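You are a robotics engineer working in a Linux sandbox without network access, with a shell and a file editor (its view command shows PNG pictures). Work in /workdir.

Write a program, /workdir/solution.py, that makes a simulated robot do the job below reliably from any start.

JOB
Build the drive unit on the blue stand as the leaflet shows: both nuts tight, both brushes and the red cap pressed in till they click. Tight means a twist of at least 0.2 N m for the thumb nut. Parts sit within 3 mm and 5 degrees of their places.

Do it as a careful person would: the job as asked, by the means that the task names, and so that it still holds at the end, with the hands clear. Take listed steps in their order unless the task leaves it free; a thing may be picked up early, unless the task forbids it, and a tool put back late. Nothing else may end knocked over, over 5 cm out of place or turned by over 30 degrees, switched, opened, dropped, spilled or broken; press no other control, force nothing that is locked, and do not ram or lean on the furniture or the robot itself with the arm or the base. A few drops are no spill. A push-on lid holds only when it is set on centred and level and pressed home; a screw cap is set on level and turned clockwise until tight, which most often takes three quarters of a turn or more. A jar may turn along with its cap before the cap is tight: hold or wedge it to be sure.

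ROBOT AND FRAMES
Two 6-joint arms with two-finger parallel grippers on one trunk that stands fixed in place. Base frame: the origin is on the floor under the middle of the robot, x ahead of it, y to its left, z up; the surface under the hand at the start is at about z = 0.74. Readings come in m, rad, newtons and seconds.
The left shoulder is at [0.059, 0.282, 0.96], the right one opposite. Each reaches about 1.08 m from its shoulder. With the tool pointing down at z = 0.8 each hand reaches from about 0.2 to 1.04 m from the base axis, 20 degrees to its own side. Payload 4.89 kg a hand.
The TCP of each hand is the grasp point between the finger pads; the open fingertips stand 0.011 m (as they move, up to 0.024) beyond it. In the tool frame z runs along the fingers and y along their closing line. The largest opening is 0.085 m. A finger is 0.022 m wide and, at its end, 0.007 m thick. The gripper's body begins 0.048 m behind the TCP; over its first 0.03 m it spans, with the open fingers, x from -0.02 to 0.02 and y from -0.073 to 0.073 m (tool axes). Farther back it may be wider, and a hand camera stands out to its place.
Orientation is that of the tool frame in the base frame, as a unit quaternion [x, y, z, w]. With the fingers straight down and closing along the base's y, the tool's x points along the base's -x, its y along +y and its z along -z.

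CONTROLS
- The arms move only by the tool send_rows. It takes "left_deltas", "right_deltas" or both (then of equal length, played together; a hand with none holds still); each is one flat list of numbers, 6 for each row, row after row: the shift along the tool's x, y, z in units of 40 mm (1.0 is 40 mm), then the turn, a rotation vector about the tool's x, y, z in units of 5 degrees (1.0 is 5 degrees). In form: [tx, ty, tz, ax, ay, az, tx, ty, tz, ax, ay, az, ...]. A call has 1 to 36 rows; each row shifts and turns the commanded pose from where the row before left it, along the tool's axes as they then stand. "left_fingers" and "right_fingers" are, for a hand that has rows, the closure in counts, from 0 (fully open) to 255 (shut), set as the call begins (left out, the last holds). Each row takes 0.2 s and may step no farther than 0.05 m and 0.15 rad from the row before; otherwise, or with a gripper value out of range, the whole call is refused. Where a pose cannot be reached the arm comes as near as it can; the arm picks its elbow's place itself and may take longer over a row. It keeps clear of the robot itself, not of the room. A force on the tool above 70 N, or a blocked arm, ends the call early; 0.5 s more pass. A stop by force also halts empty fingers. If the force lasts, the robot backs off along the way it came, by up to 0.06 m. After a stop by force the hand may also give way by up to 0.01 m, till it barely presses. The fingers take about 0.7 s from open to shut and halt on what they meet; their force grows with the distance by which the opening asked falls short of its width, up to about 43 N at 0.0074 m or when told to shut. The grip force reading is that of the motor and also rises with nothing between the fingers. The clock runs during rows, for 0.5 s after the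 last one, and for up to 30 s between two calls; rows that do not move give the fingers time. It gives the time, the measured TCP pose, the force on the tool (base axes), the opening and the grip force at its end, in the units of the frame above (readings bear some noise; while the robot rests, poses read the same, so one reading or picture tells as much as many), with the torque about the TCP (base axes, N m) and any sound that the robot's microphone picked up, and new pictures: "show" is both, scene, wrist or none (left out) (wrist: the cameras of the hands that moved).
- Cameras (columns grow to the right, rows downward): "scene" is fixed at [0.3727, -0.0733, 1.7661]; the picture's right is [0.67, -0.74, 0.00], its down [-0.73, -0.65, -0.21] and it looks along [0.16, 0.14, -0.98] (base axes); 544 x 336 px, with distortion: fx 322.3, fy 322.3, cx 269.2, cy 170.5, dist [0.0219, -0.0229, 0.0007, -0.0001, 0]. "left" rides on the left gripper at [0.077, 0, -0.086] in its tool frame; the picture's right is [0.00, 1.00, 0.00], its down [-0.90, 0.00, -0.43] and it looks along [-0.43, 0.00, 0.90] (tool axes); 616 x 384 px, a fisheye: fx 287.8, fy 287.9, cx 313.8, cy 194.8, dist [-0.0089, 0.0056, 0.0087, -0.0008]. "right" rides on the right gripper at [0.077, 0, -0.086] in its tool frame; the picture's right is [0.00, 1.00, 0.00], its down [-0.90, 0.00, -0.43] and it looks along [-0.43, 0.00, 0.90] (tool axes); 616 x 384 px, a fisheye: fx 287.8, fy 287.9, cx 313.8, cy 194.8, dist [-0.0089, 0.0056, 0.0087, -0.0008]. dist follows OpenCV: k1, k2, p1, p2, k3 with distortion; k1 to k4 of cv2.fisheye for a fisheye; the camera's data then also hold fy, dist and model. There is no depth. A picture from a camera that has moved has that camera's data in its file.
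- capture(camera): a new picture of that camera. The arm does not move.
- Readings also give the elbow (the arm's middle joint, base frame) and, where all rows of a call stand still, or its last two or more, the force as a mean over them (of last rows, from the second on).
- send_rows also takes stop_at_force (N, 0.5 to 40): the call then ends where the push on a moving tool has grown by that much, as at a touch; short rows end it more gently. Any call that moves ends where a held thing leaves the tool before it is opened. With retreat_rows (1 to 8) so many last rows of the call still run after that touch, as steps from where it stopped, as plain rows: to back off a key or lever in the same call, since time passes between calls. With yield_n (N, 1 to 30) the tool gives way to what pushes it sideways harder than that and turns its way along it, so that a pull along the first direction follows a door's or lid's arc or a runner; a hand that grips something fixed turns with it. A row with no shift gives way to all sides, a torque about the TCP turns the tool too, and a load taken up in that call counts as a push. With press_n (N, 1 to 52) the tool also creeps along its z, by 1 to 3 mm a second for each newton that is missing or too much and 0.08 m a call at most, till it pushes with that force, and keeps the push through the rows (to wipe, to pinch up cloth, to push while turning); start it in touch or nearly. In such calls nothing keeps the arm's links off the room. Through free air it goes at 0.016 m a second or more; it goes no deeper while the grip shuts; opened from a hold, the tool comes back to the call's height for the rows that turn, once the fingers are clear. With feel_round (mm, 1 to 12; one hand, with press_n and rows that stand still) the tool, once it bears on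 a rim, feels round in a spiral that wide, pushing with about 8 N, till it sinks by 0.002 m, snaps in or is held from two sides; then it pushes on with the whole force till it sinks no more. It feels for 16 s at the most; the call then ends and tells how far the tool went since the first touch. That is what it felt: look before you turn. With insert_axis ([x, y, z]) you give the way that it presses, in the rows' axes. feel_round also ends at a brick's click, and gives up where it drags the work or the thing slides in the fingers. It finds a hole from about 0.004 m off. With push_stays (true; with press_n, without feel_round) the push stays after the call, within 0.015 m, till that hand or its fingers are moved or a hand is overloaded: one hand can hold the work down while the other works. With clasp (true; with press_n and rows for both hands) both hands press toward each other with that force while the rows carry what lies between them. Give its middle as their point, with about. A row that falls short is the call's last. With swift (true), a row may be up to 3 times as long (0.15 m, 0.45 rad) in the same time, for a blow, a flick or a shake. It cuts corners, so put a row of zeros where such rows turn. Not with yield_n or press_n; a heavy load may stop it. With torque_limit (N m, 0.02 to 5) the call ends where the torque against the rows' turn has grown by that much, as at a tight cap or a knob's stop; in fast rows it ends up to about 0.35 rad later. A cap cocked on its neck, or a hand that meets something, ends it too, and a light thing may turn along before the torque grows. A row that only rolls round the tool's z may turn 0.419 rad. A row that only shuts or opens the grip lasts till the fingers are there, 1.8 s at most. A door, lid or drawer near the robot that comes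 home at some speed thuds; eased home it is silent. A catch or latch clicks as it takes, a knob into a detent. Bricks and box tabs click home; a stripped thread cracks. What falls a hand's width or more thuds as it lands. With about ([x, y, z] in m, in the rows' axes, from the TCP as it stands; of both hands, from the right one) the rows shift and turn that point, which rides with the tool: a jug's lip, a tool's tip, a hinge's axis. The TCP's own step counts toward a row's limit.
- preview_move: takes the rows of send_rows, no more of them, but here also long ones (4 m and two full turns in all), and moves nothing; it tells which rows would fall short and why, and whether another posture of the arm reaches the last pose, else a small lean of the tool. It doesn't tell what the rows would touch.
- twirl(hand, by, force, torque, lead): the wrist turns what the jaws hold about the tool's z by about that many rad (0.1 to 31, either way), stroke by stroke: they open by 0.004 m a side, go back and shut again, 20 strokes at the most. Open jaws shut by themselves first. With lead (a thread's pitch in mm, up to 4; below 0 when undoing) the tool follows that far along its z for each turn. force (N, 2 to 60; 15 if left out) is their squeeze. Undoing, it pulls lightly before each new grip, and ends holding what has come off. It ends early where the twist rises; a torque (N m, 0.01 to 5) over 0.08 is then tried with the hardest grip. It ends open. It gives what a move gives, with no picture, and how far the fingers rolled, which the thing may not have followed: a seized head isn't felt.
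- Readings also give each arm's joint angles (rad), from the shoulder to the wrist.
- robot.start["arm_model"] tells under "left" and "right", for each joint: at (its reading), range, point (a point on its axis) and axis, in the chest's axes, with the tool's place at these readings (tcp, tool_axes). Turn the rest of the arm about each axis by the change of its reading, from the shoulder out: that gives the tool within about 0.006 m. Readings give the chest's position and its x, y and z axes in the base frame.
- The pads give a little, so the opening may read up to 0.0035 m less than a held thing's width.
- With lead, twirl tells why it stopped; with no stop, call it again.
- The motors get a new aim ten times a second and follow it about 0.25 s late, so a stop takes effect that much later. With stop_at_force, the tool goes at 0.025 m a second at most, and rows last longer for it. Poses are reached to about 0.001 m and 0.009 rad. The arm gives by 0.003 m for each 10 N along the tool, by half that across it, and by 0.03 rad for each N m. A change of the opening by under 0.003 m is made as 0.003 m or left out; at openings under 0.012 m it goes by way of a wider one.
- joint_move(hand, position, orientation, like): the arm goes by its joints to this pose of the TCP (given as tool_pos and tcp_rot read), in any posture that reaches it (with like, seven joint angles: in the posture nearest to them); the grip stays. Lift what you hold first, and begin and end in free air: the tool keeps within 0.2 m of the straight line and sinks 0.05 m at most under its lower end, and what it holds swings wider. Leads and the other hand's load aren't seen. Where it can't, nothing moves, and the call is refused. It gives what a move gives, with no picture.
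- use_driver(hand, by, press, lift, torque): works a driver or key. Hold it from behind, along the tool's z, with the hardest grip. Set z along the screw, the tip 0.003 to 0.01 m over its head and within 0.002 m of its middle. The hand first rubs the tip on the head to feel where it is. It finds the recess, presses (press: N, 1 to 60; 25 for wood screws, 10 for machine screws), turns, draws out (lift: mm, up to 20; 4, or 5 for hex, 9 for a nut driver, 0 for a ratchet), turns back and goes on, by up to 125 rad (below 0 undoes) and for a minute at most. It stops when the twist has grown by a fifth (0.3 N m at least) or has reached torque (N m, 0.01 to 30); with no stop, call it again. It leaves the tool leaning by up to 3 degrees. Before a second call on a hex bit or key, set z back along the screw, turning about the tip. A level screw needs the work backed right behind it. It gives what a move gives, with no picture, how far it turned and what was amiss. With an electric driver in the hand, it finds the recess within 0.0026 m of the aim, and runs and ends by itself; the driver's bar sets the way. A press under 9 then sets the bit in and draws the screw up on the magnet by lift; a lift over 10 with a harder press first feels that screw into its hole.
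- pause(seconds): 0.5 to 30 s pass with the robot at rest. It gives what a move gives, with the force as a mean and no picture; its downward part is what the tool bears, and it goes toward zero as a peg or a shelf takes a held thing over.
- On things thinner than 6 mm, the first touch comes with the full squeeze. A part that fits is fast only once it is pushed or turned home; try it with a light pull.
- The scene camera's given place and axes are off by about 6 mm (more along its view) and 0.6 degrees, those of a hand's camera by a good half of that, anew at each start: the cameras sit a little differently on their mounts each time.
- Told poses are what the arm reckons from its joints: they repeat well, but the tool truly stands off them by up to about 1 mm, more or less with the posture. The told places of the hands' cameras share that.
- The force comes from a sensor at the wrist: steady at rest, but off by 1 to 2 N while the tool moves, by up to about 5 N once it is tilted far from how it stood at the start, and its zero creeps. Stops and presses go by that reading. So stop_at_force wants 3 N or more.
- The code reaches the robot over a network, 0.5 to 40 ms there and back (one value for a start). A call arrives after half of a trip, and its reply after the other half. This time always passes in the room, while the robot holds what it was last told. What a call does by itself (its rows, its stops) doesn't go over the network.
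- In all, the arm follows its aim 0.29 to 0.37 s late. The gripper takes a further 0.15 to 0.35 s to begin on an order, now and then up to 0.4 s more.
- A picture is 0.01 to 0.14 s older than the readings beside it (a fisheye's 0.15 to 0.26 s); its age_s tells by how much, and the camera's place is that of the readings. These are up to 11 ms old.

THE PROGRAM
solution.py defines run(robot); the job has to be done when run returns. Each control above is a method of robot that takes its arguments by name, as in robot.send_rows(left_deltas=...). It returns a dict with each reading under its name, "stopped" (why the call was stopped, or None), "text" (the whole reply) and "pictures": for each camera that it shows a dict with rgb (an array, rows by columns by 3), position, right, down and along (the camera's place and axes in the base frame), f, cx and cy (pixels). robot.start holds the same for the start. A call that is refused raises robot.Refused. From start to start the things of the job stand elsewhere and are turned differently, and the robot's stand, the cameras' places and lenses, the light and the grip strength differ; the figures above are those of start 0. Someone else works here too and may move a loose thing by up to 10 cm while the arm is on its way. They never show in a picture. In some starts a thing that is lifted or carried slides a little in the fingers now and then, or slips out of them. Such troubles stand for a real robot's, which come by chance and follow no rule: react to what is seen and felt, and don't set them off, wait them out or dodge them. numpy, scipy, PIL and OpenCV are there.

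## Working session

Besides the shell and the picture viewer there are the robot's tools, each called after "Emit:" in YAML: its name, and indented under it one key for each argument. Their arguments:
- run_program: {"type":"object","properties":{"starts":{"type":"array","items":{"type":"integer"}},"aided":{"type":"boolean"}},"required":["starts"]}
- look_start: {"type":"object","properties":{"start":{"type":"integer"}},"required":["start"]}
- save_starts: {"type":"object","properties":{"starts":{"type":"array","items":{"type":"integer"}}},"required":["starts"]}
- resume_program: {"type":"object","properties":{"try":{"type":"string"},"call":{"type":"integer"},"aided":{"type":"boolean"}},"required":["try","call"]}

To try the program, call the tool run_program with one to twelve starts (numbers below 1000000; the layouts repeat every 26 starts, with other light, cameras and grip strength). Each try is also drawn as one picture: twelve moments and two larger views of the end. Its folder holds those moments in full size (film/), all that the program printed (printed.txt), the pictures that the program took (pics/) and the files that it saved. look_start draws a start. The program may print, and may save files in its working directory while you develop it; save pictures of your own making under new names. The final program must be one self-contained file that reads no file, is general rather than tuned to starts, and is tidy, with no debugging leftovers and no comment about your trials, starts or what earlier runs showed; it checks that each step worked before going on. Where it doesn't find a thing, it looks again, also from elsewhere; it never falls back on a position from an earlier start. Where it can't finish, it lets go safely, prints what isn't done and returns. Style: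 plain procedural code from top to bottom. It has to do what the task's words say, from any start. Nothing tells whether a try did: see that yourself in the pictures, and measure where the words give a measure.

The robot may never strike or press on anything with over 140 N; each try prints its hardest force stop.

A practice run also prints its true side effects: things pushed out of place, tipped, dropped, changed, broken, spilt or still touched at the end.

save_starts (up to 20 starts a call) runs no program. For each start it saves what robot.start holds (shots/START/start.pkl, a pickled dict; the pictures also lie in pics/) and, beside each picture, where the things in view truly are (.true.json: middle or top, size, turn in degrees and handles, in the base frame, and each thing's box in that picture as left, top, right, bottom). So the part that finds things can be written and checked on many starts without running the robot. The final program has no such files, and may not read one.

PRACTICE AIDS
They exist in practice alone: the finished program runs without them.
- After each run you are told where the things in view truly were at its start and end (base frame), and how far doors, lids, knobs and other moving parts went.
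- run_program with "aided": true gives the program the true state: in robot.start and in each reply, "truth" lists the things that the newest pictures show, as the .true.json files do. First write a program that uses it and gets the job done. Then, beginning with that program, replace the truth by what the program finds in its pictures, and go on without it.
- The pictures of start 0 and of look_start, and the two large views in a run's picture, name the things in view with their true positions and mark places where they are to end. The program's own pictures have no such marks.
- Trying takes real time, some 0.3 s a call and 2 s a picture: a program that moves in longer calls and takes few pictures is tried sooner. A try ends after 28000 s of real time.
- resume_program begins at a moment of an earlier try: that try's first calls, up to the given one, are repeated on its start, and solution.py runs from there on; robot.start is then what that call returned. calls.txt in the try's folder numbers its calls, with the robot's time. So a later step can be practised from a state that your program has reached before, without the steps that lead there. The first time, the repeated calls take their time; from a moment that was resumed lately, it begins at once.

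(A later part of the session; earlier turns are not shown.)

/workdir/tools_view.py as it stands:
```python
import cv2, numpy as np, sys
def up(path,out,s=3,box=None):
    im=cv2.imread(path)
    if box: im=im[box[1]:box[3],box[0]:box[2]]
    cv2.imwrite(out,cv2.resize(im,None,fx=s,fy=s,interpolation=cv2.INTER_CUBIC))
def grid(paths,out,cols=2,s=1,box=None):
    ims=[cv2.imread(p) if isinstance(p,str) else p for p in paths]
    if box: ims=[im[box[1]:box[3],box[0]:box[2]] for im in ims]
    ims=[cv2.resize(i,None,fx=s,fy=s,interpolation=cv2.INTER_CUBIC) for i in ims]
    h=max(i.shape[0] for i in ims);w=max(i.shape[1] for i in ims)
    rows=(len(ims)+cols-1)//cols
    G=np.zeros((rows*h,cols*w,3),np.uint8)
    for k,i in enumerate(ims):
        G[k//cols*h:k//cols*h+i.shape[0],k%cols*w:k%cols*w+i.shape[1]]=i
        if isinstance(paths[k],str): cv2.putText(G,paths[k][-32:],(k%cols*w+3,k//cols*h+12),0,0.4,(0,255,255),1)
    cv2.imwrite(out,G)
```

View /workdir/view/d.png

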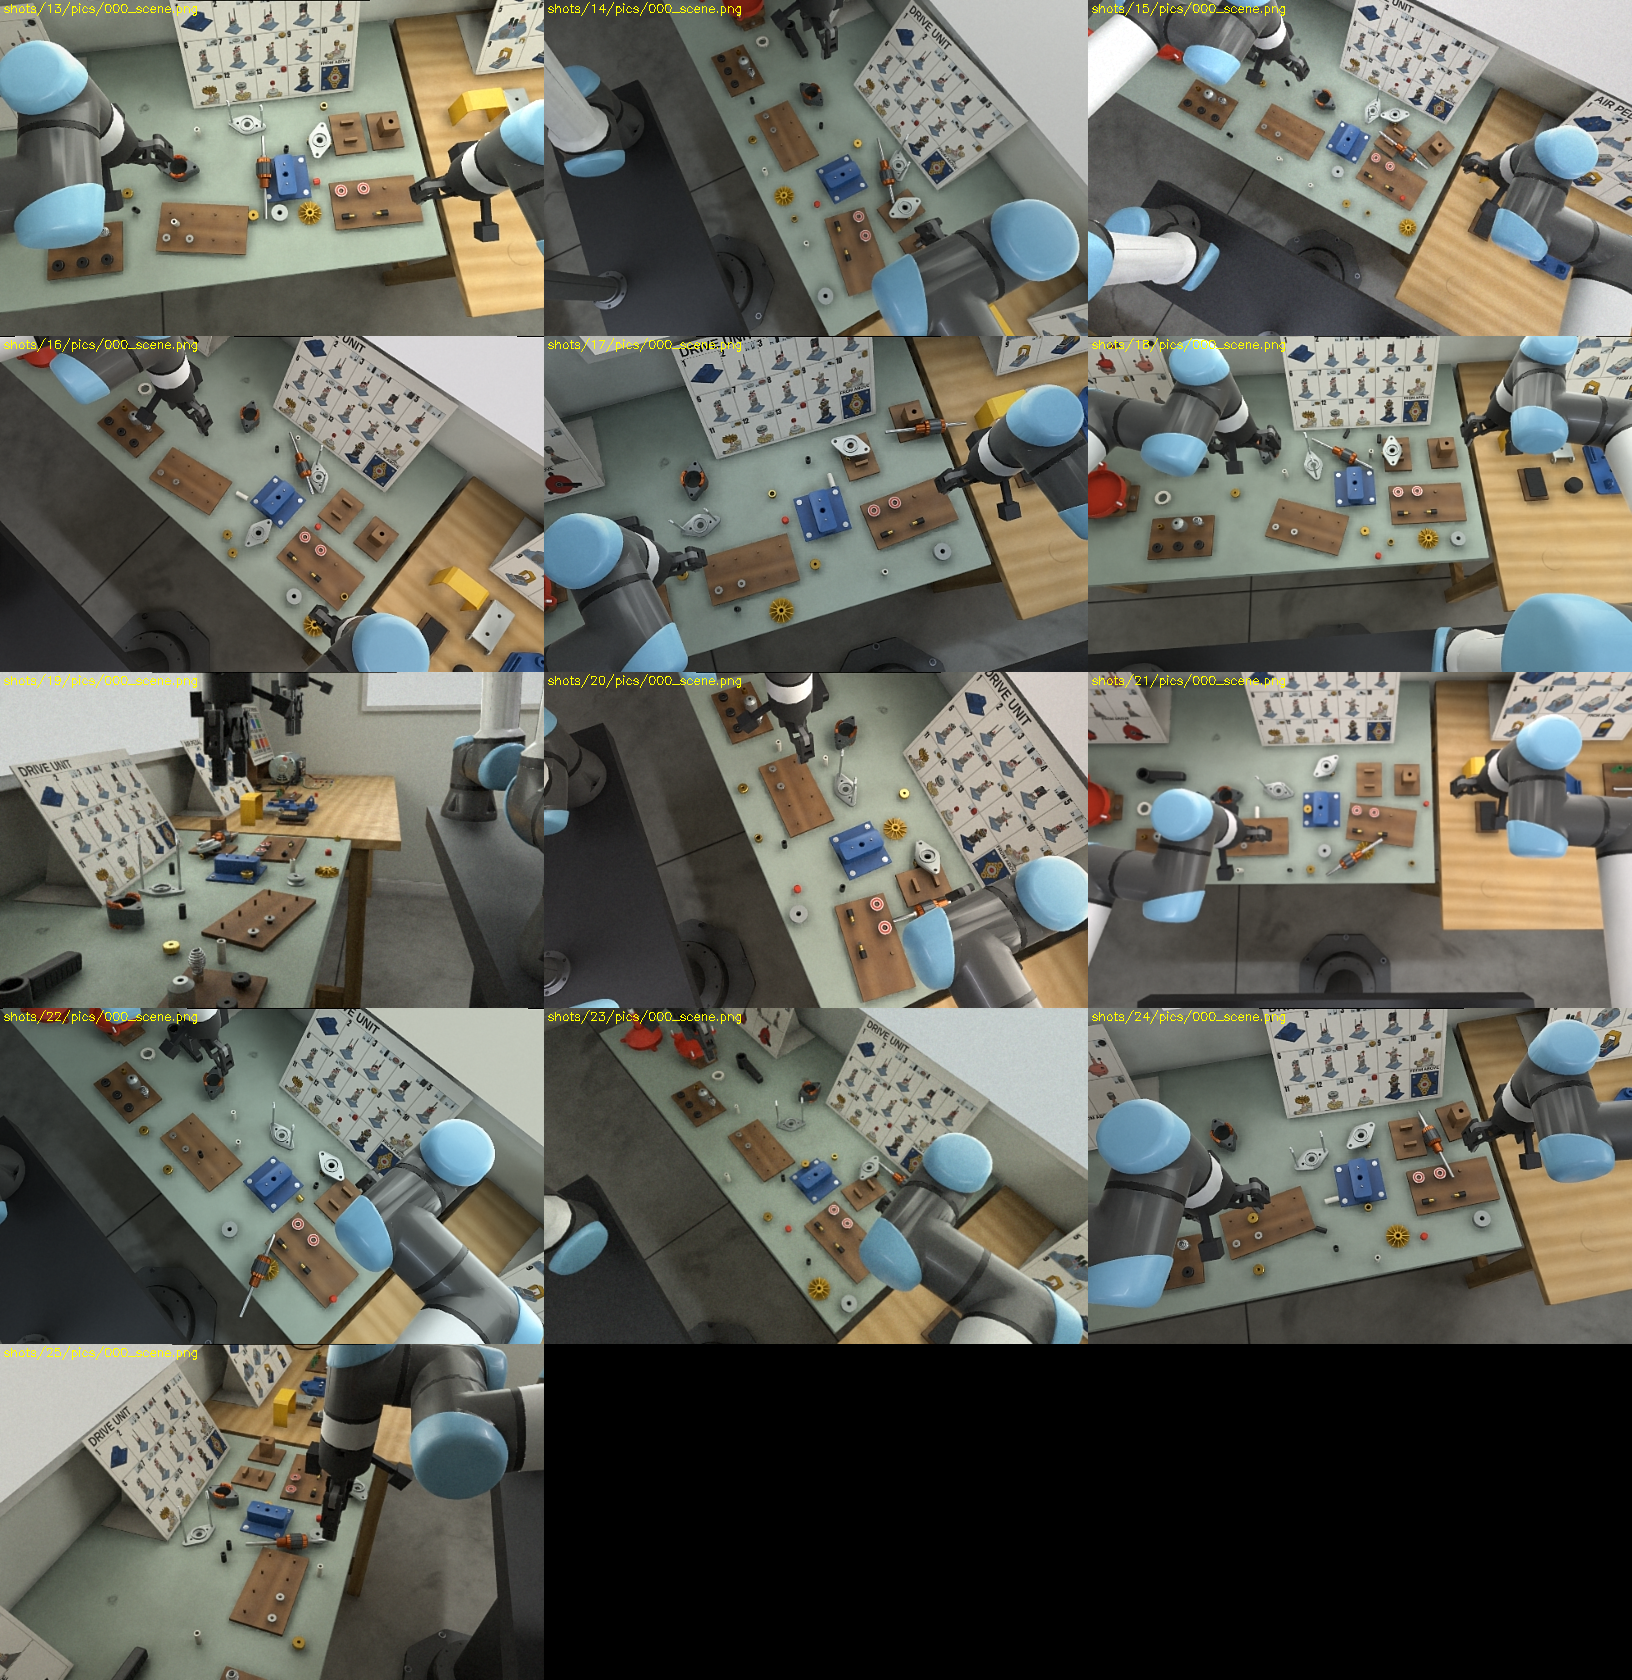

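```bash
cd /workdir && cat > truth.py <<'E'
import json,collections
def truth(i):
    S={}
    for c in ['scene','left','right']:
        for t in json.load(open(f'/workdir/shots/{i%26}/pics/000_{c}.true.json'))['things']:
            S[(t['name'],tuple(t['centre']))]=t
    return list(S.values())
E
python3 -c "
from truth import *
T=collections.defaultdict(list)
for i in range(26):
    for t in truth(i): T[t['name']].append((i,t))
for n,l in T.items():
    if n in ('ball bearing','thick washer'): l=l[:12]
    print(n)
    print('  '+' | '.join('%d: %d %d %d y%d t%d'%(i,*[1000*x for x in t['centre']],t['yaw'],t['tilt']) for i,t in l))
import pickle
for i in range(0,26,3):
    d=pickle.load(open(f'shots/{i}/start.pkl','rb'))
    print(i,d['left_tool_pos'],d['left_tcp_rot'],d['right_tool_pos'],d['chest position'],d['left']['f'],d['left']['rgb'].shape,d['right']['f'],d['scene']['rgb'].shape)
"
```

```text
end shield
  0: 674 248 803 y65 t0 | 1: 729 186 803 y-100 t0 | 2: 725 141 803 y76 t0 | 3: 756 47 803 y140 t0 | 4: 747 171 803 y116 t0 | 5: 627 140 803 y94 t0 | 6: 777 239 803 y-113 t0 | 7: 794 256 803 y-148 t0 | 8: 598 170 803 y-123 t0 | 9: 701 171 803 y86 t0 | 10: 670 90 803 y-76 t0 | 11: 649 276 803 y5 t0 | 12: 751 164 803 y89 t0 | 13: 820 127 803 y-16 t0 | 14: 730 -43 803 y-31 t0 | 15: 701 79 803 y-86 t0 | 16: 846 -90 803 y-43 t0 | 17: 670 389 803 y3 t0 | 18: 644 18 803 y102 t0 | 19: 733 189 803 y100 t0 | 20: 653 159 803 y-3 t0 | 21: 775 186 803 y-15 t0 | 22: 676 35 803 y-6 t0 | 23: 738 363 803 y-122 t0 | 24: 748 10 803 y-159 t0 | 25: 858 207 803 y-28 t0
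field stack
  0: 723 439 763 y60 t0 | 1: 668 340 763 y-84 t0 | 2: 661 342 763 y38 t0 | 3: 703 241 763 y-172 t0 | 4: 689 277 763 y-76 t0 | 5: 615 311 763 y147 t0 | 6: 806 344 763 y-70 t0 | 7: 771 388 763 y124 t0 | 8: 779 380 763 y45 t0 | 9: 654 285 763 y162 t0 | 10: 705 301 763 y-50 t0 | 11: 665 411 763 y99 t0 | 12: 745 283 763 y-55 t0 | 13: 716 303 763 y-8 t0 | 14: 614 280 763 y20 t0 | 15: 650 241 763 y-9 t0 | 16: 855 182 763 y-62 t0 | 17: 776 374 763 y-109 t0 | 18: 701 148 763 y-105 t0 | 19: 731 328 763 y68 t0 | 20: 719 300 763 y-50 t0 | 21: 753 340 763 y-169 t0 | 22: 644 280 763 y131 t0 | 23: 864 420 763 y-92 t0 | 24: 850 221 763 y-67 t0 | 25: 852 69 763 y-97 t0
motor armature
  0: 550 184 760 y-68 t90 | 1: 587 135 760 y-66 t90 | 2: 775 -251 769 y-179 t90 | 3: 610 -25 760 y98 t90 | 4: 721 -160 760 y84 t90 | 5: 705 -178 760 y136 t89 | 6: 764 -90 760 y96 t90 | 7: 566 80 760 y-116 t90 | 8: 772 49 760 y122 t89 | 9: 652 141 760 y-84 t90 | 10: 384 -79 762 y85 t86 | 11: 413 -16 758 y-144 t99 | 12: 628 10 766 y106 t90 | 13: 669 101 764 y-97 t99 | 14: 685 -40 760 y161 t90 | 15: 624 -75 761 y171 t89 | 16: 843 -27 760 y154 t91 | 17: 746 -207 769 y170 t90 | 18: 671 -67 760 y147 t90 | 19: 734 -151 763 y169 t85 | 20: 703 -194 760 y84 t90 | 21: 564 -52 761 y32 t88 | 22: 376 -197 768 y-67 t100 | 23: 853 -18 760 y-175 t90 | 24: 727 -307 760 y102 t90 | 25: 638 172 760 y-67 t90
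brush bracket
  0: 693 -21 762 y92 t14 | 1: 707 66 756 y-180 t0 | 2: 704 -47 763 y-48 t33 | 3: 731 -119 767 y-85 t0 | 4: 678 -27 756 y-13 t0 | 5: 668 -123 767 y-61 t0 | 6: 474 -117 757 y-2 t8 | 7: 597 230 756 y-11 t3 | 8: 776 228 756 y10 t0 | 9: 696 -146 767 y-28 t0 | 10: 613 -75 762 y12 t13 | 11: 687 96 756 y173 t0 | 12: 759 -4 763 y-121 t15 | 13: 747 -47 756 y72 t0 | 14: 668 -161 767 y-90 t0 | 15: 715 4 762 y31 t12 | 16: 608 -73 756 y88 t0 | 17: 752 -13 766 y-34 t7 | 18: 662 -216 767 y-92 t5 | 19: 722 -51 763 y-118 t22 | 20: 743 -87 757 y173 t15 | 21: 849 34 756 y-138 t0 | 22: 705 -122 756 y-9 t0 | 23: 806 70 762 y106 t12 | 24: 782 -125 756 y36 t0 | 25: 515 -77 756 y-149 t0
ball bearing
  0: 536 -27 759 y-85 t0 | 0: 541 -80 759 y-85 t0 | 1: 582 -74 759 y-90 t0 | 1: 582 -128 759 y-90 t0 | 2: 582 -74 759 y-90 t0 | 2: 582 -128 759 y-90 t0 | 3: 582 -74 759 y-90 t0 | 3: 582 -128 759 y-90 t0 | 4: 582 -74 759 y-90 t0 | 4: 582 -128 759 y-90 t0 | 5: 554 -143 759 y-102 t0 | 5: 543 -196 759 y-102 t0
short sleeve
  0: 539 509 753 y-179 t0 | 0: 744 297 753 y141 t0 | 1: 687 263 753 y35 t0 | 1: 580 204 762 y165 t0 | 2: 537 111 753 y-170 t0 | 2: 648 199 753 y4 t0 | 3: 433 191 753 y-138 t0 | 3: 623 425 753 y151 t0 | 4: 713 91 753 y0 t0 | 4: 630 132 746 y-180 t90 | 5: 441 66 753 y-94 t0 | 5: 480 359 753 y-6 t0 | 6: 511 282 753 y-6 t0 | 6: 579 39 753 y-95 t0 | 7: 707 118 759 y-96 t0 | 7: 483 245 753 y-169 t0 | 8: 540 61 753 y100 t0 | 8: 517 224 753 y178 t0 | 9: 456 73 753 y-115 t0 | 9: 474 216 762 y-141 t0 | 10: 360 315 753 y101 t0 | 10: 415 319 753 y121 t0 | 11: 579 344 753 y6 t0 | 11: 542 192 759 y75 t0 | 12: 452 75 753 y-116 t0 | 12: 630 192 753 y-108 t0 | 13: 628 414 753 y79 t0 | 13: 738 37 753 y-2 t0 | 14: 592 174 753 y-40 t0 | 14: 444 353 753 y-176 t0 | 15: 393 457 753 y102 t0 | 15: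 644 383 753 y-49 t0 | 16: 734 250 753 y-138 t0 | 16: 831 55 753 y-139 t0 | 17: 454 351 753 y90 t0 | 17: 753 95 753 y-69 t0 | 18: 744 -86 746 y60 t90 | 18: 720 -184 747 y-97 t90 | 19: 761 83 753 y-107 t0 | 19: 640 291 753 y-17 t0 | 20: 535 -70 753 y-72 t0 | 20: 456 81 753 y70 t0 | 21: 526 145 753 y129 t0 | 21: 762 429 753 y132 t0 | 22: 475 135 762 y16 t0 | 22: 640 -132 753 y50 t0 | 23: 592 213 753 y156 t0 | 23: 492 -29 753 y21 t0 | 24: 563 15 746 y-29 t90 | 24: 510 -13 753 y48 t0 | 25: 767 260 753 y68 t0 | 25: 771 222 753 y73 t0
long sleeve
  0: 495 410 766 y-9 t0 | 0: 624 322 757 y12 t0 | 1: 733 252 757 y-148 t0 | 1: 507 397 757 y-29 t0 | 2: 613 104 763 y10 t0 | 2: 708 211 757 y90 t0 | 3: 582 416 757 y-159 t0 | 3: 638 235 757 y76 t0 | 4: 517 108 757 y156 t0 | 4: 756 345 757 y137 t0 | 5: 670 -80 757 y-34 t0 | 5: 624 222 757 y144 t0 | 6: 584 180 746 y150 t90 | 6: 764 98 757 y13 t0 | 7: 742 131 757 y-101 t0 | 7: 792 101 757 y-114 t0 | 8: 858 183 757 y131 t0 | 8: 517 397 757 y72 t0 | 9: 648 163 746 y59 t90 | 9: 715 -57 757 y-11 t0 | 10: 563 231 746 y84 t90 | 10: 562 85 763 y-25 t0 | 11: 536 117 763 y-25 t0 | 11: 677 172 757 y-115 t0 | 12: 424 361 757 y98 t0 | 12: 656 158 757 y72 t0 | 13: 810 253 757 y-96 t0 | 13: 583 320 766 y-110 t0 | 14: 378 117 757 y-131 t0 | 14: 388 -120 757 y85 t0 | 15: 376 134 757 y-49 t0 | 15: 402 268 757 y-8 t0 | 16: 660 37 746 y12 t90 | 16: 891 27 757 y-97 t0 | 17: 438 4 757 y-160 t0 | 17: 688 55 746 y-88 t90 | 18: 665 -154 757 y-49 t0 | 18: 617 98 757 y12 t0 | 19: 494 20 757 y-38 t0 | 19: 521 415 757 y-119 t0 | 20: 547 338 757 y141 t0 | 20: 637 247 757 y122 t0 | 21: 706 251 746 y-86 t90 | 21: 526 295 757 y9 t0 | 22: 569 91 757 y-169 t0 | 22: 618 167 757 y144 t0 | 23: 466 318 757 y125 t0 | 23: 632 517 757 y130 t0 | 24: 468 -104 757 y-1 t0 | 24: 632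 -23 746 y5 t90 | 25: 730 469 757 y-12 t0 | 25: 544 230 757 y-164 t0
thick washer
  0: 422 391 758 y-80 t6 | 0: 432 338 758 y-79 t6 | 1: 504 335 758 y-89 t4 | 1: 505 281 758 y-90 t6 | 2: 507 331 758 y-90 t0 | 2: 507 277 758 y-90 t0 | 3: 509 342 758 y-90 t0 | 3: 509 288 758 y-90 t0 | 4: 449 323 758 y-84 t0 | 4: 455 269 758 y-84 t0 | 5: 435 294 758 y-90 t0 | 5: 436 240 758 y-90 t0
shaft collar
  0: 377 -10 747 y-4 t0 | 1: 563 -281 749 y-179 t90 | 2: 449 -112 747 y171 t0 | 3: 565 92 756 y130 t17 | 4: 423 -238 747 y131 t0 | 5: 717 -8 747 y-62 t0 | 6: 670 -188 749 y-89 t90 | 7: 473 -85 747 y-35 t0 | 8: 508 -84 747 y20 t0 | 9: 435 -122 747 y120 t0 | 10: 351 -279 747 y100 t0 | 11: 411 -139 747 y-67 t0 | 12: 679 118 749 y-44 t90 | 13: 845 -76 747 y158 t0 | 14: 391 -43 747 y13 t0 | 15: 386 -71 747 y-2 t0 | 16: 629 -348 756 y-117 t0 | 17: 695 203 747 y-97 t0 | 18: 394 -187 747 y109 t0 | 19: 423 -280 747 y168 t0 | 20: 406 123 747 y47 t0 | 21: 545 -228 747 y-147 t0 | 22: 586 -129 749 y176 t90 | 23: 762 174 747 y48 t0 | 24: 595 -107 747 y78 t0 | 25: 566 -225 747 y72 t0
cooling fan
  0: 383 -163 746 y-138 t0 | 1: 497 86 746 y-111 t0 | 2: 439 -34 746 y-106 t0 | 3: 477 86 746 y-125 t0 | 4: 485 43 746 y-165 t0 | 5: 370 -91 746 y166 t0 | 6: 464 -81 746 y30 t0 | 7: 508 157 746 y-147 t0 | 8: 848 107 746 y-57 t0 | 9: 438 -51 746 y-109 t0 | 10: 415 -98 747 y-101 t2 | 11: 378 -113 746 y-85 t0 | 12: 758 35 746 y57 t0 | 13: 572 3 746 y-73 t0 | 14: 395 31 746 y21 t0 | 15: 408 -207 746 y166 t0 | 16: 527 -336 746 y95 t0 | 17: 423 256 746 y-32 t0 | 18: 399 -291 746 y-84 t0 | 19: 418 0 746 y-13 t0 | 20: 716 15 746 y131 t0 | 21: 586 -86 746 y-101 t0 | 22: 405 -200 746 y-90 t0 | 23: 471 -97 746 y-161 t0 | 24: 514 -163 746 y80 t0 | 25: 545 -102 746 y-74 t0
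belt pulley
  0: 443 91 749 y32 t0 | 1: 432 6 749 y-145 t0 | 2: 483 100 749 y127 t0 | 3: 450 -16 749 y23 t0 | 4: 447 -48 749 y14 t0 | 5: 404 6 749 y-72 t0 | 6: 516 69 749 y20 t0 | 7: 497 -25 749 y-46 t0 | 8: 557 -94 749 y-91 t0 | 9: 429 -261 749 y-28 t0 | 10: 386 22 749 y121 t0 | 11: 461 177 749 y26 t0 | 12: 510 16 749 y-23 t0 | 13: 579 75 749 y72 t0 | 14: 371 -258 749 y-179 t0 | 15: 458 80 749 y-85 t0 | 16: 545 -252 749 y-74 t0 | 17: 445 -143 749 y31 t0 | 18: 391 -370 749 y56 t0 | 19: 474 78 749 y-137 t0 | 20: 421 -84 749 y-159 t0 | 21: 585 39 749 y-14 t0 | 22: 400 -67 749 y143 t0 | 23: 503 -172 749 y102 t0 | 24: 516 -370 749 y-94 t0 | 25: 577 119 749 y-22 t0
thumb nut
  0: 658 80 747 y-18 t0 | 1: 429 232 747 y40 t0 | 2: 756 231 747 y-157 t0 | 3: 775 321 747 y-106 t0 | 4: 762 60 747 y31 t0 | 5: 576 -66 750 y156 t49 | 6: 486 333 747 y-180 t0 | 7: 466 211 747 y-143 t180 | 8: 702 508 747 y141 t0 | 9: 781 -11 747 y-71 t0 | 10: 705 11 747 y127 t0 | 11: 376 155 747 y10 t0 | 12: 533 414 747 y36 t180 | 13: 582 138 747 y-157 t0 | 14: 388 230 747 y14 t0 | 15: 603 459 747 y-104 t0 | 16: 524 -55 747 y-95 t0 | 17: 566 455 747 y-41 t0 | 18: 430 -119 747 y160 t0 | 19: 582 85 753 y26 t0 | 20: 420 263 747 y86 t0 | 21: 714 92 753 y127 t0 | 22: 409 300 747 y30 t0 | 23: 485 143 747 y-165 t0 | 24: 496 172 747 y70 t0 | 25: 728 60 753 y-55 t0Traceback (most recent call last):
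  File "<string>", line 13, in <module>
    print(i,d['left_tool_pos'],d['left_tcp_rot'],d['right_tool_pos'],d['chest position'],d['left']['f'],d['left']['rgb'].shape,d['right']['f'],d['scene']['rgb'].shape)
                                                                                         ~^^^^^^^^
KeyError: 'left'
```

```bash
cd /workdir && cat > cam.py <<'E'
import numpy as np, cv2
def K(p): return np.array([[p['f'],0,p['cx']],[0,p.get('fy',p['f']),p['cy']],[0,0,1.]])
def Rc(p): return np.array([p['right'],p['down'],p['along']],float).T
def rays(p,uv):
    uv=np.array(uv,float).reshape(-1,1,2)
    if p['model']=='fisheye': n=cv2.fisheye.undistortPoints(uv,K(p),np.array(p['dist'],float))
    else: n=cv2.undistortPoints(uv,K(p),np.array(p['dist'],float))
    d=np.c_[n.reshape(-1,2),np.ones(len(n))]@Rc(p).T
    return d/np.linalg.norm(d,axis=1,keepdims=True)
def onz(p,uv,z):
    d=rays(p,uv);o=np.array(p['position'])
    return o+d*((z-o[2])/d[:,2:3])
def proj(p,X):
    Xc=(np.array(X,float).reshape(-1,3)-p['position'])@Rc(p)
    if p['model']=='fisheye': return cv2.fisheye.projectPoints(Xc.reshape(-1,1,3),np.zeros(3),np.zeros(3),K(p),np.array(p['dist'],float))[0].reshape(-1,2)
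    return cv2.projectPoints(Xc,np.zeros(3),np.zeros(3),K(p),np.array(p['dist'],float))[0].reshape(-1,2)
E
python3 -c "
from cam import *
import pickle
d=pickle.load(open('shots/0/start.pkl','rb'))
print(d.keys())
p=d['pictures']['scene']
print(onz(p,[(266,71),(360,151)],0.745))
for z in (0.9,0.95,1.0,1.05): print(onz(p,[(426,82)],z))
for i in range(0,26,2):
    d=pickle.load(open(f'shots/{i}/start.pkl','rb'))
    P=d['pictures']
    print(i,d['left_tool_pos'],d['left_tcp_rot'],d['right_tool_pos'],d['chest position'],P['left']['f'],P['left']['rgb'].shape,P['right']['f'],P['scene']['rgb'].shape,P['scene']['f'],P['left']['position']-d['left_tool_pos'],P['left']['along'], P['left']['model'])
"
```

```text
dict_keys(['stopped', 'text', 'clock', 'left_tool_pos', 'left_tcp_rot', 'left_ft_force', 'left_ft_torque', 'left_opening', 'left_grasp_force', 'left_joint angles', 'left_elbow', 'right_tool_pos', 'right_tcp_rot', 'right_ft_force', 'right_ft_torque', 'right_opening', 'right_grasp_force', 'right_joint angles', 'right_elbow', 'chest position', 'chest axes', 'pictures', 'arm_model'])
[[ 0.79348905  0.31893076  0.745     ]
 [ 0.78542875 -0.10324704  0.745     ]]
[[ 1.01404825 -0.11145737  0.9       ]]
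[[ 0.97702318 -0.10925455  0.95      ]]
[[ 0.93999811 -0.10705172  1.        ]]
[[ 0.90297304 -0.10484889  1.05      ]]
0 [0.6217, 0.2816, 1.0387] [0.0, 1.0, 0.0, 0.001] [0.626, -0.2008, 1.0184] [0.0, 0.0001, 0.9602] 287.8 (384, 616, 3) 287.8 (336, 544, 3) 322.3 [-0.0764  0.0009  0.0848] [ 4.314e-01 -5.000e-04 -9.022e-01] fisheye
2 [0.558, 0.2368, 1.0215] [0.0, 1.0, 0.0, 0.0] [0.5239, -0.1989, 1.0735] [0.0, 0.0, 0.9601] 287.8 (384, 616, 3) 287.8 (336, 544, 3) 449.1 [-0.0772  0.0007  0.0853] [ 4.287e-01  9.000e-04 -9.034e-01] fisheye
4 [0.5351, 0.1666, 1.0522] [0.0, 1.0, 0.0, 0.0] [0.5868, -0.2521, 1.0882] [0.0001, 0.0, 0.9599] 287.8 (384, 616, 3) 287.8 (336, 544, 3) 449.1 [-0.0771  0.0009  0.0849] [ 4.287e-01  3.000e-04 -9.034e-01] fisheye
6 [0.5805, 0.3005, 1.0237] [0.0, 1.0, 0.0, 0.0] [0.6163, -0.163, 1.0286] [0.0, 0.0002, 0.9598] 287.8 (384, 616, 3) 287.8 (336, 544, 3) 449.1 [-0.0763  0.0005  0.0851] [ 0.4302 -0.0019 -0.9028] fisheye
8 [0.5284, 0.2754, 1.0055] [0.0, 1.0, 0.0, 0.0] [0.5535, -0.09, 1.0332] [-0.0001, 0.0001, 0.9598] 287.8 (384, 616, 3) 287.8 (336, 544, 3) 431.3 [-0.0769  0.0014  0.0847] [ 0.4317 -0.0013 -0.9021] fisheye
10 [0.5779, 0.3192, 1.0425] [-0.001, 1.0, 0.0, 0.0] [0.6127, -0.2799, 1.0064] [-0.0, -0.0002, 0.9601] 287.8 (384, 616, 3) 287.8 (336, 544, 3) 449.1 [-0.0759  0.0003  0.0847] [ 0.4304  0.0018 -0.9026] fisheye
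12 [0.6248, 0.3483, 1.1027] [0.0, 1.0, 0.001, -0.001] [0.5337, -0.1712, 1.1003] [-0.0001, 0.0001, 0.9601] 287.8 (384, 616, 3) 287.8 (336, 544, 3) 430.5 [-0.076  -0.0007  0.0852] [ 4.276e-01  9.000e-04 -9.039e-01] fisheye
14 [0.6021, 0.2293, 1.0623] [-0.001, 1.0, 0.0, 0.0] [0.5499, -0.3095, 1.0818] [-0.0, 0.0, 0.96] 287.8 (384, 616, 3) 287.8 (336, 544, 3) 352.7 [-0.0779  0.0003  0.085 ] [ 4.311e-01  2.000e-04 -9.023e-01] fisheye
16 [0.6629, 0.1716, 1.018] [0.0, 1.0, 0.0, 0.0] [0.5207, -0.3626, 1.0388] [-0.0, -0.0, 0.96] 287.8 (384, 616, 3) 287.8 (336, 544, 3) 369.8 [-0.0762 -0.0009  0.0845] [ 0.4293 -0.001  -0.9032] fisheye
18 [0.546, 0.1273, 1.0058] [0.0, 1.0, 0.0, 0.0] [0.5554, -0.4049, 0.9942] [0.0002, -0.0001, 0.9599] 287.8 (384, 616, 3) 287.8 (336, 544, 3) 364.3 [-0.0775  0.0007  0.0848] [ 4.312e-01 -7.000e-04 -9.023e-01] fisheye
20 [0.5318, 0.1783, 1.0021] [-0.001, 1.0, 0.0, 0.0] [0.6397, -0.2881, 1.0032] [-0.0001, -0.0001, 0.96] 287.8 (384, 616, 3) 287.8 (336, 544, 3) 449.1 [-0.0772 -0.001   0.0851] [ 0.4318  0.0013 -0.9019] fisheye
22 [0.5967, 0.1949, 0.9944] [0.0, 1.0, 0.0, 0.0] [0.5983, -0.302, 1.026] [-0.0001, -0.0, 0.9601] 287.8 (384, 616, 3) 287.8 (336, 544, 3) 388.3 [-0.0773  0.0007  0.085 ] [ 0.4308 -0.0011 -0.9025] fisheye
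24 [0.5437, 0.1373, 1.0837] [-0.001, 1.0, -0.001, 0.001] [0.6077, -0.352, 1.01] [-0.0001, -0.0, 0.9598] 287.8 (384, 616, 3) 287.8 (336, 544, 3) 413.1 [-0.078  -0.0006  0.0847] [ 0.4314 -0.0018 -0.9022] fisheye
```

```bash
cd /workdir && cat > exlib.py <<'E'
import numpy as np, cv2, pickle, json
from scipy.spatial.transform import Rotation as Rot
DOWN=np.diag([-1.,1.,-1.])
def Rz(a): return Rot.from_rotvec([0,0,a]).as_matrix()
def Ry(a): return Rot.from_rotvec([0,a,0]).as_matrix()
def Rx(a): return Rot.from_rotvec([a,0,0]).as_matrix()
rad=np.radians
S={}
def init(robot):
    S['robot']=robot; S['last']=robot.start
def pose(h):
    r=S['last']; return np.array(r[h+'_tool_pos']),Rot.from_quat(r[h+'_tcp_rot']).as_matrix()
def rows_to(p0,R0,p1,R1,step=0.04,turn=0.13):
    rv=Rot.from_matrix(R0.T@R1).as_rotvec()
    n=max(1,int(np.ceil(max(np.linalg.norm(p1-p0)/step,np.linalg.norm(rv)/turn))))
    rows=[];R=R0
    for i in range(n):
        rows.append(np.r_[R.T@(p1-p0)/n/0.04,np.degrees(rv/n)/5]); R=R@Rot.from_rotvec(rv/n).as_matrix()
    return rows
def send(h,rows,fingers=None,**k):
    a={h+'_deltas':[float(x) for r in rows for x in r]}
    if fingers is not None: a[h+'_fingers']=int(fingers)
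    r=S['robot'].send_rows(**a,**k); S['last']=r; return r
def move(h,p,R,step=0.04,turn=0.13,fingers=None,**k):
    rows=rows_to(*pose(h),np.array(p,float),R,step,turn)
    for i in range(0,len(rows),36):
        r=send(h,rows[i:i+36],fingers,**k)
        if r['stopped']: print('stopped',r['stopped']); break
    return r
def call(name,**k):
    r=getattr(S['robot'],name)(**k)
    if 'left_tool_pos' in r: S['last']=r
    return r
def shot(c):
    r=S['robot'].capture(camera=c); return r['pictures'][c]
CAM=np.array([0.077,0,-0.086])
def look(h,campos,R,**k):
    move(h,np.array(campos)-R@CAM,R,**k); return shot(h)
E
cat > body.py <<'E'
def run(robot):
    init(robot)
    print(robot.start.get('truth'))
    import os; print(os.getcwd())
    n=np.array([-0.82,0,0.57]);u=np.array([0.57,0,0.82]);b=np.array([0.79,0.108,0.745])
    R=Ry(-rad(29.5))@DOWN
    move('right',[0.55,-0.4,1.05],DOWN)
    for v in (0.22,0.14,0.075):
        for y in (0.13,0,-0.13)[::1 if v!=0.14 else -1]:
            look('left',b+u*v+n*0.17+[0,y,0],R)
            print(pose('left')[0]-(b+u*v+n*0.17+[0,y,0]-R@CAM))
    print(S['last']['text'])
    r=robot.capture(camera='left')
    print(r.keys(), r['text'])
    print(r.get('truth'))
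E
cat exlib.py body.py > solution.py
```

```text
(no output)
```

Emit:
run_program:
  starts: [0]
  aided: true

```text
start 0: the program ran to its end; ended at 15 s after 20 calls; force stops 0; side effects: none; picture: runs/003_start0/film.png
truly, at the start (base frame, m): end shield middle [0.674, 0.248, 0.803], turned 65.0 degrees; field stack middle [0.723, 0.439, 0.763], turned 60.0 degrees; motor armature middle [0.55, 0.184, 0.76], turned -68.0 degrees; brush bracket middle [0.693, -0.021, 0.762], turned 92.0 degrees; ball bearing middle [0.536, -0.027, 0.759], turned -85.0 degrees; short sleeve middle [0.539, 0.509, 0.753], turned -179.0 degrees; long sleeve middle [0.495, 0.41, 0.766], turned -9.0 degrees; thick washer middle [0.422, 0.391, 0.758], turned -80.0 degrees; ball bearing middle [0.541, -0.08, 0.759], turned -85.0 degrees; short sleeve middle [0.744, 0.297, 0.753], turned 141.0 degrees; long sleeve middle [0.624, 0.322, 0.757], turned 12.0 degrees; thick washer middle [0.432, 0.338, 0.758], turned -79.0 degrees; shaft collar middle [0.377, -0.01, 0.747], turned -4.0 degrees; cooling fan middle [0.383, -0.163, 0.746], turned -138.0 degrees; belt pulley middle [0.443, 0.091, 0.749], turned 32.0 degrees; thumb nut middle [0.658, 0.08, 0.747], turned -18.0 degrees
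truly, at the end (base frame, m): end shield middle [0.674, 0.248, 0.803], turned 65.0 degrees; field stack middle [0.723, 0.439, 0.763], turned 60.0 degrees; motor armature middle [0.55, 0.184, 0.76], turned -68.0 degrees; brush bracket middle [0.693, -0.021, 0.762], turned 92.0 degrees; ball bearing middle [0.536, -0.027, 0.759], turned -85.0 degrees; thick washer middle [0.422, 0.391, 0.758], turned -80.0 degrees; ball bearing middle [0.541, -0.08, 0.759], turned -85.0 degrees; short sleeve middle [0.744, 0.297, 0.753], turned 141.0 degrees; long sleeve middle [0.624, 0.322, 0.757], turned 12.0 degrees; thick washer middle [0.432, 0.338, 0.758], turned -79.0 degrees; shaft collar middle [0.377, -0.01, 0.747], turned -4.0 degrees; cooling fan middle [0.383, -0.163, 0.746], turned -138.0 degrees; belt pulley middle [0.443, 0.091, 0.749], turned 32.0 degrees; thumb nut middle [0.658, 0.08, 0.747], turned -18.0 degrees; thumb nut middle [0.706, 0.124, 0.747], turned -172.0 degrees; carbon brush middle [0.476, -0.044, 0.756], turned -81.0 degrees
ol's z of: [3.316, -2.618]
chest position: [0.0, -0.0, 0.9602]
chest axes: [[1.0, -0.0001, 0.0], [0.0001, 1.0, 0.0001], [0.0, -0.0001, 1.0]]
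dict_keys(['stopped', 'text', 'taken', 'truth', 'pictures']) taken
[{'name': 'end shield', 'centre': [0.674, 0.248, 0.803], 'size': [0.056, 0.098, 0.126], 'yaw': 65.0, 'tilt': 0, 'foot_top_z': [0.74, 0.866]}, {'name': 'field stack', 'centre': [0.723, 0.439, 0.763], 'size': [0.056, 0.094, 0.046], 'yaw': 60.0, 'tilt': 0, 'foot_top_z': [0.74, 0.786]}, {'name': 'motor armature', 'centre': [0.55, 0.184, 0.76], 'size': [0.04, 0.04, 0.204], 'yaw': -68.0, 'tilt': 90, 'foot_top_z': [0.735, 0.785]}, {'name': 'brush bracket', 'centre': [0.693, -0.021, 0.762], 'size': [0.058, 0.098, 0.032], 'yaw': 92.0, 'tilt': 14, 'foot_top_z': [0.735, 0.79]}, {'name': 'ball bearing', 'centre': [0.536, -0.027, 0.759], 'size': [0.03, 0.03, 0.009], 'yaw': -85.0, 'tilt': 0, 'foot_top_z': [0.755, 0.764]}, {'name': 'short sleeve', 'centre': [0.539, 0.509, 0.753], 'size': [0.013, 0.013, 0.027], 'yaw': -179.0, 'tilt': 0, 'foot_top_z': [0.74, 0.767]}, {'name': 'long sleeve', 'centre': [0.495, 0.41, 0.766], 'size': [0.013, 0.013, 0.035], 'yaw': -9.0, 'tilt': 0, 'foot_top_z': [0.749, 0.784]}, {'name': 'thick washer', 'centre': [0.422, 0.391, 0.758], 'size': [0.018, 0.018, 0.002], 'yaw': -80.0, 'tilt': 6, 'foot_top_z': [0.756, 0.761]}, {'name': 'ball bearing', 'centre': [0.541, -0.08, 0.759], 'size': [0.03, 0.03, 0.009], 'yaw': -85.0, 'tilt': 0, 'foot_top_z': [0.755, 0.764]}, {'name': 'short sleeve', 'centre': [0.744, 0.297, 0.753], 'size': [0.013, 0.013, 0.027], 'yaw': 141.0, 'tilt': 0, 'foot_top_z': [0.74, 0.767]}, {'name': 'long sleeve', 'centre': [0.624, 0.322, 0.757], 'size': [0.013, 0.013, 0.035], 'yaw': 12.0, 'tilt': 0, 'foot_top_z': [0.74, 0.775]}, {'name': 'thick washer', 'centre': [0.432, 0.338, 0.758], 'size': [0.018, 0.018, 0.002], 'yaw': -79.0, 'tilt': 6, 'foot_top_z': [0.756, 0.761]}, {'name': 'shaft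 collar', 'centre': [0.377, -0.01, 0.747], 'size': [0.018, 0.018, 0.015], 'yaw': -4.0, 'tilt': 0, 'foot_top_z': [0.74, 0.755]}, {'name': 'cooling fan', 'centre': [0.383, -0.163, 0.746], 'size': [0.056, 0.056, 0.012], 'yaw': -138.0, 'tilt': 0, 'foot_top_z': [0.74, 0.752]}, {'name': 'belt pulley', 'centre': [0.443, 0.091, 0.749], 'size': [0.04, 0.04, 0.018], 'yaw': 32.0, 'tilt': 0, 'foot_top_z': [0.74, 0.758]}, {'name': 'thumb nut', 'centre': [0.658, 0.08, 0.747], 'size': [0.025, 0.025, 0.015], 'yaw': -18.0, 'tilt': 0, 'foot_top_z': [0.74, 0.755]}]
```

```bash
cd /workdir; ls -R runs/003_start0 | head -60; cut -c1-600 runs/003_start0/printed.txt | head -50; cat runs/003_start0/calls.txt | cut -c1-200 | head
```

```text
runs/003_start0:
calls.txt
film
film.png
pics
printed.txt
solution.py

runs/003_start0/film:
00_0s.png
01_0s.png
02_5s.png
03_5s.png
04_5s.png
05_5s.png
06_11s.png
07_11s.png
08_11s.png
09_11s.png
10_15s.png
11_15s.png

runs/003_start0/pics:
000_left.json
000_left.png
000_right.json
000_right.png
000_scene.json
000_scene.png
003_left.json
003_left.png
006_left.json
006_left.png
008_left.json
008_left.png
010_left.json
010_left.png
012_left.json
012_left.png
015_left.json
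015_left.png
017_left.json
017_left.png
019_left.json
019_left.png
021_left.json
021_left.png
022_left.json
022_left.png
[{'name': 'end shield', 'centre': [0.674, 0.248, 0.803], 'size': [0.056, 0.098, 0.126], 'yaw': 65.0, 'tilt': 0, 'foot_top_z': [0.74, 0.866]}, {'name': 'field stack', 'centre': [0.723, 0.439, 0.763], 'size': [0.056, 0.094, 0.046], 'yaw': 60.0, 'tilt': 0, 'foot_top_z': [0.74, 0.786]}, {'name': 'motor armature', 'centre': [0.55, 0.184, 0.76], 'size': [0.04, 0.04, 0.204], 'yaw': -68.0, 'tilt': 90, 'foot_top_z': [0.735, 0.785]}, {'name': 'brush bracket', 'centre': [0.693, -0.021, 0.762], 'size': [0.058, 0.098, 0.032], 'yaw': 92.0, 'tilt': 14, 'foot_top_z': [0.735, 0.79]}, {'name': 'ball bearing', '
/workdir/runs/003_start0
[-0.00046581  0.0002      0.00053398]
[ 0.00053419 -0.0007     -0.00126602]
[3.41852437e-05 7.00000000e-04 5.33975723e-04]
[-0.00046581 -0.0004      0.00013398]
[-6.58147563e-05 -2.00000000e-04  6.33975723e-04]
[-6.58147563e-05 -3.00000000e-04  3.39757229e-05]
[-0.00031581  0.0007      0.00043398]
[-0.00011581 -0.0004     -0.00046602]
[-0.00021581 -0.0002     -0.00016602]
clock: 15.0
left_tool_pos: [0.8025, -0.0222, 0.8663]
left_tcp_rot: [0.003, 0.967, 0.0, 0.253]
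left_ft_force: [0.7, 0.5, 0.4]
left_ft_torque: [-0.07, 0.09, -0.07]
left_opening: 0.0853
left_grasp_force: 0.0
left_joint angles: [0.44, 0.876, 0.0, 1.23, 2.576, 1.778, 0.384]
left_elbow: [0.352, 0.2752, 1.232]
right_tool_pos: [0.5499, -0.3999, 1.0499]
right_tcp_rot: [0.0, 1.0, 0.0, 0.001]
right_ft_force: [0.1, 0.2, 0.0]
right_ft_torque: [-0.05, 0.01, -0.01]
right_opening: 0.0853
right_grasp_force: 0.1
right_joint angles: [-0.236, -0.023, 0.0, 1.833, 1.812, 1.571, -0.236]
right_elbow: [0.052, -0.4109, 1.385]
left joints allow a turn about the tool's z of: [3.316, -2.618]
chest position: [0.0, -0.0, 0.9602]
chest axes: [[1.0, -0.0001, 0.0], [0.0001, 1.0, 0.0001], [0.0, -0.0001, 1.0]]
dict_keys(['stopped', 'text', 'taken', 'truth', 'pictures']) taken
[{'name': 'end shield', 'centre': [0.674, 0.248, 0.803], 'size': [0.056, 0.098, 0.126], 'yaw': 65.0, 'tilt': 0, 'foot_top_z': [0.74, 0.866]}, {'name': 'field stack', 'centre': [0.723, 0.439, 0.763], 'size': [0.056, 0.094, 0.046], 'yaw': 60.0, 'tilt': 0, 'foot_top_z': [0.74, 0.786]}, {'name': 'motor armature', 'centre': [0.55, 0.184, 0.76], 'size': [0.04, 0.04, 0.204], 'yaw': -68.0, 'tilt': 90, 'foot_top_z': [0.735, 0.785]}, {'name': 'brush bracket', 'centre': [0.693, -0.021, 0.762], 'size': [0.058, 0.098, 0.032], 'yaw': 92.0, 'tilt': 14, 'foot_top_z': [0.735, 0.79]}, {'name': 'ball bearing', '
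1 1.9 s send_rows
2 3.9 s send_rows
3 3.9 s capture
4 5.4 s send_rows
5 5.4 s capture
6 6.8 s send_rows
7 6.9 s capture
8 8.1 s send_rows
9 8.1 s capture
10 9.6 s send_rows
```

```bash
cd /workdir && cat >> cam.py <<'E'
import json,glob
def load(path):
    p=json.load(open(path.replace('.png','.json'))); p['rgb']=cv2.imread(path)[:,:,::-1].copy()
    for k in ('position','right','down','along','dist'): p[k]=np.array(p[k],float)
    return p
def warp(p,o,ex,ey,w,h):
    g=np.mgrid[0:h,0:w].reshape(2,-1).T
    X=np.array(o)+g[:,1:2]*np.array(ex)+g[:,0:1]*np.array(ey)
    uv=proj(p,X).reshape(h,w,2).astype(np.float32)
    return cv2.remap(p['rgb'],uv[...,0],uv[...,1],cv2.INTER_CUBIC)
E
python3 -c "
from tools_view import *
import glob
f=sorted(glob.glob('runs/003_start0/pics/0*_left.png'))[1:10]
for k in range(9):
    im=cv2.imread(f[k])[::-1,::-1]
    cv2.imwrite(f'view/l{k}.png',cv2.resize(im[60:384,60:556],None,fx=3,fy=3,interpolation=cv2.INTER_LANCZOS4))
"
```

```text
(no output)
```

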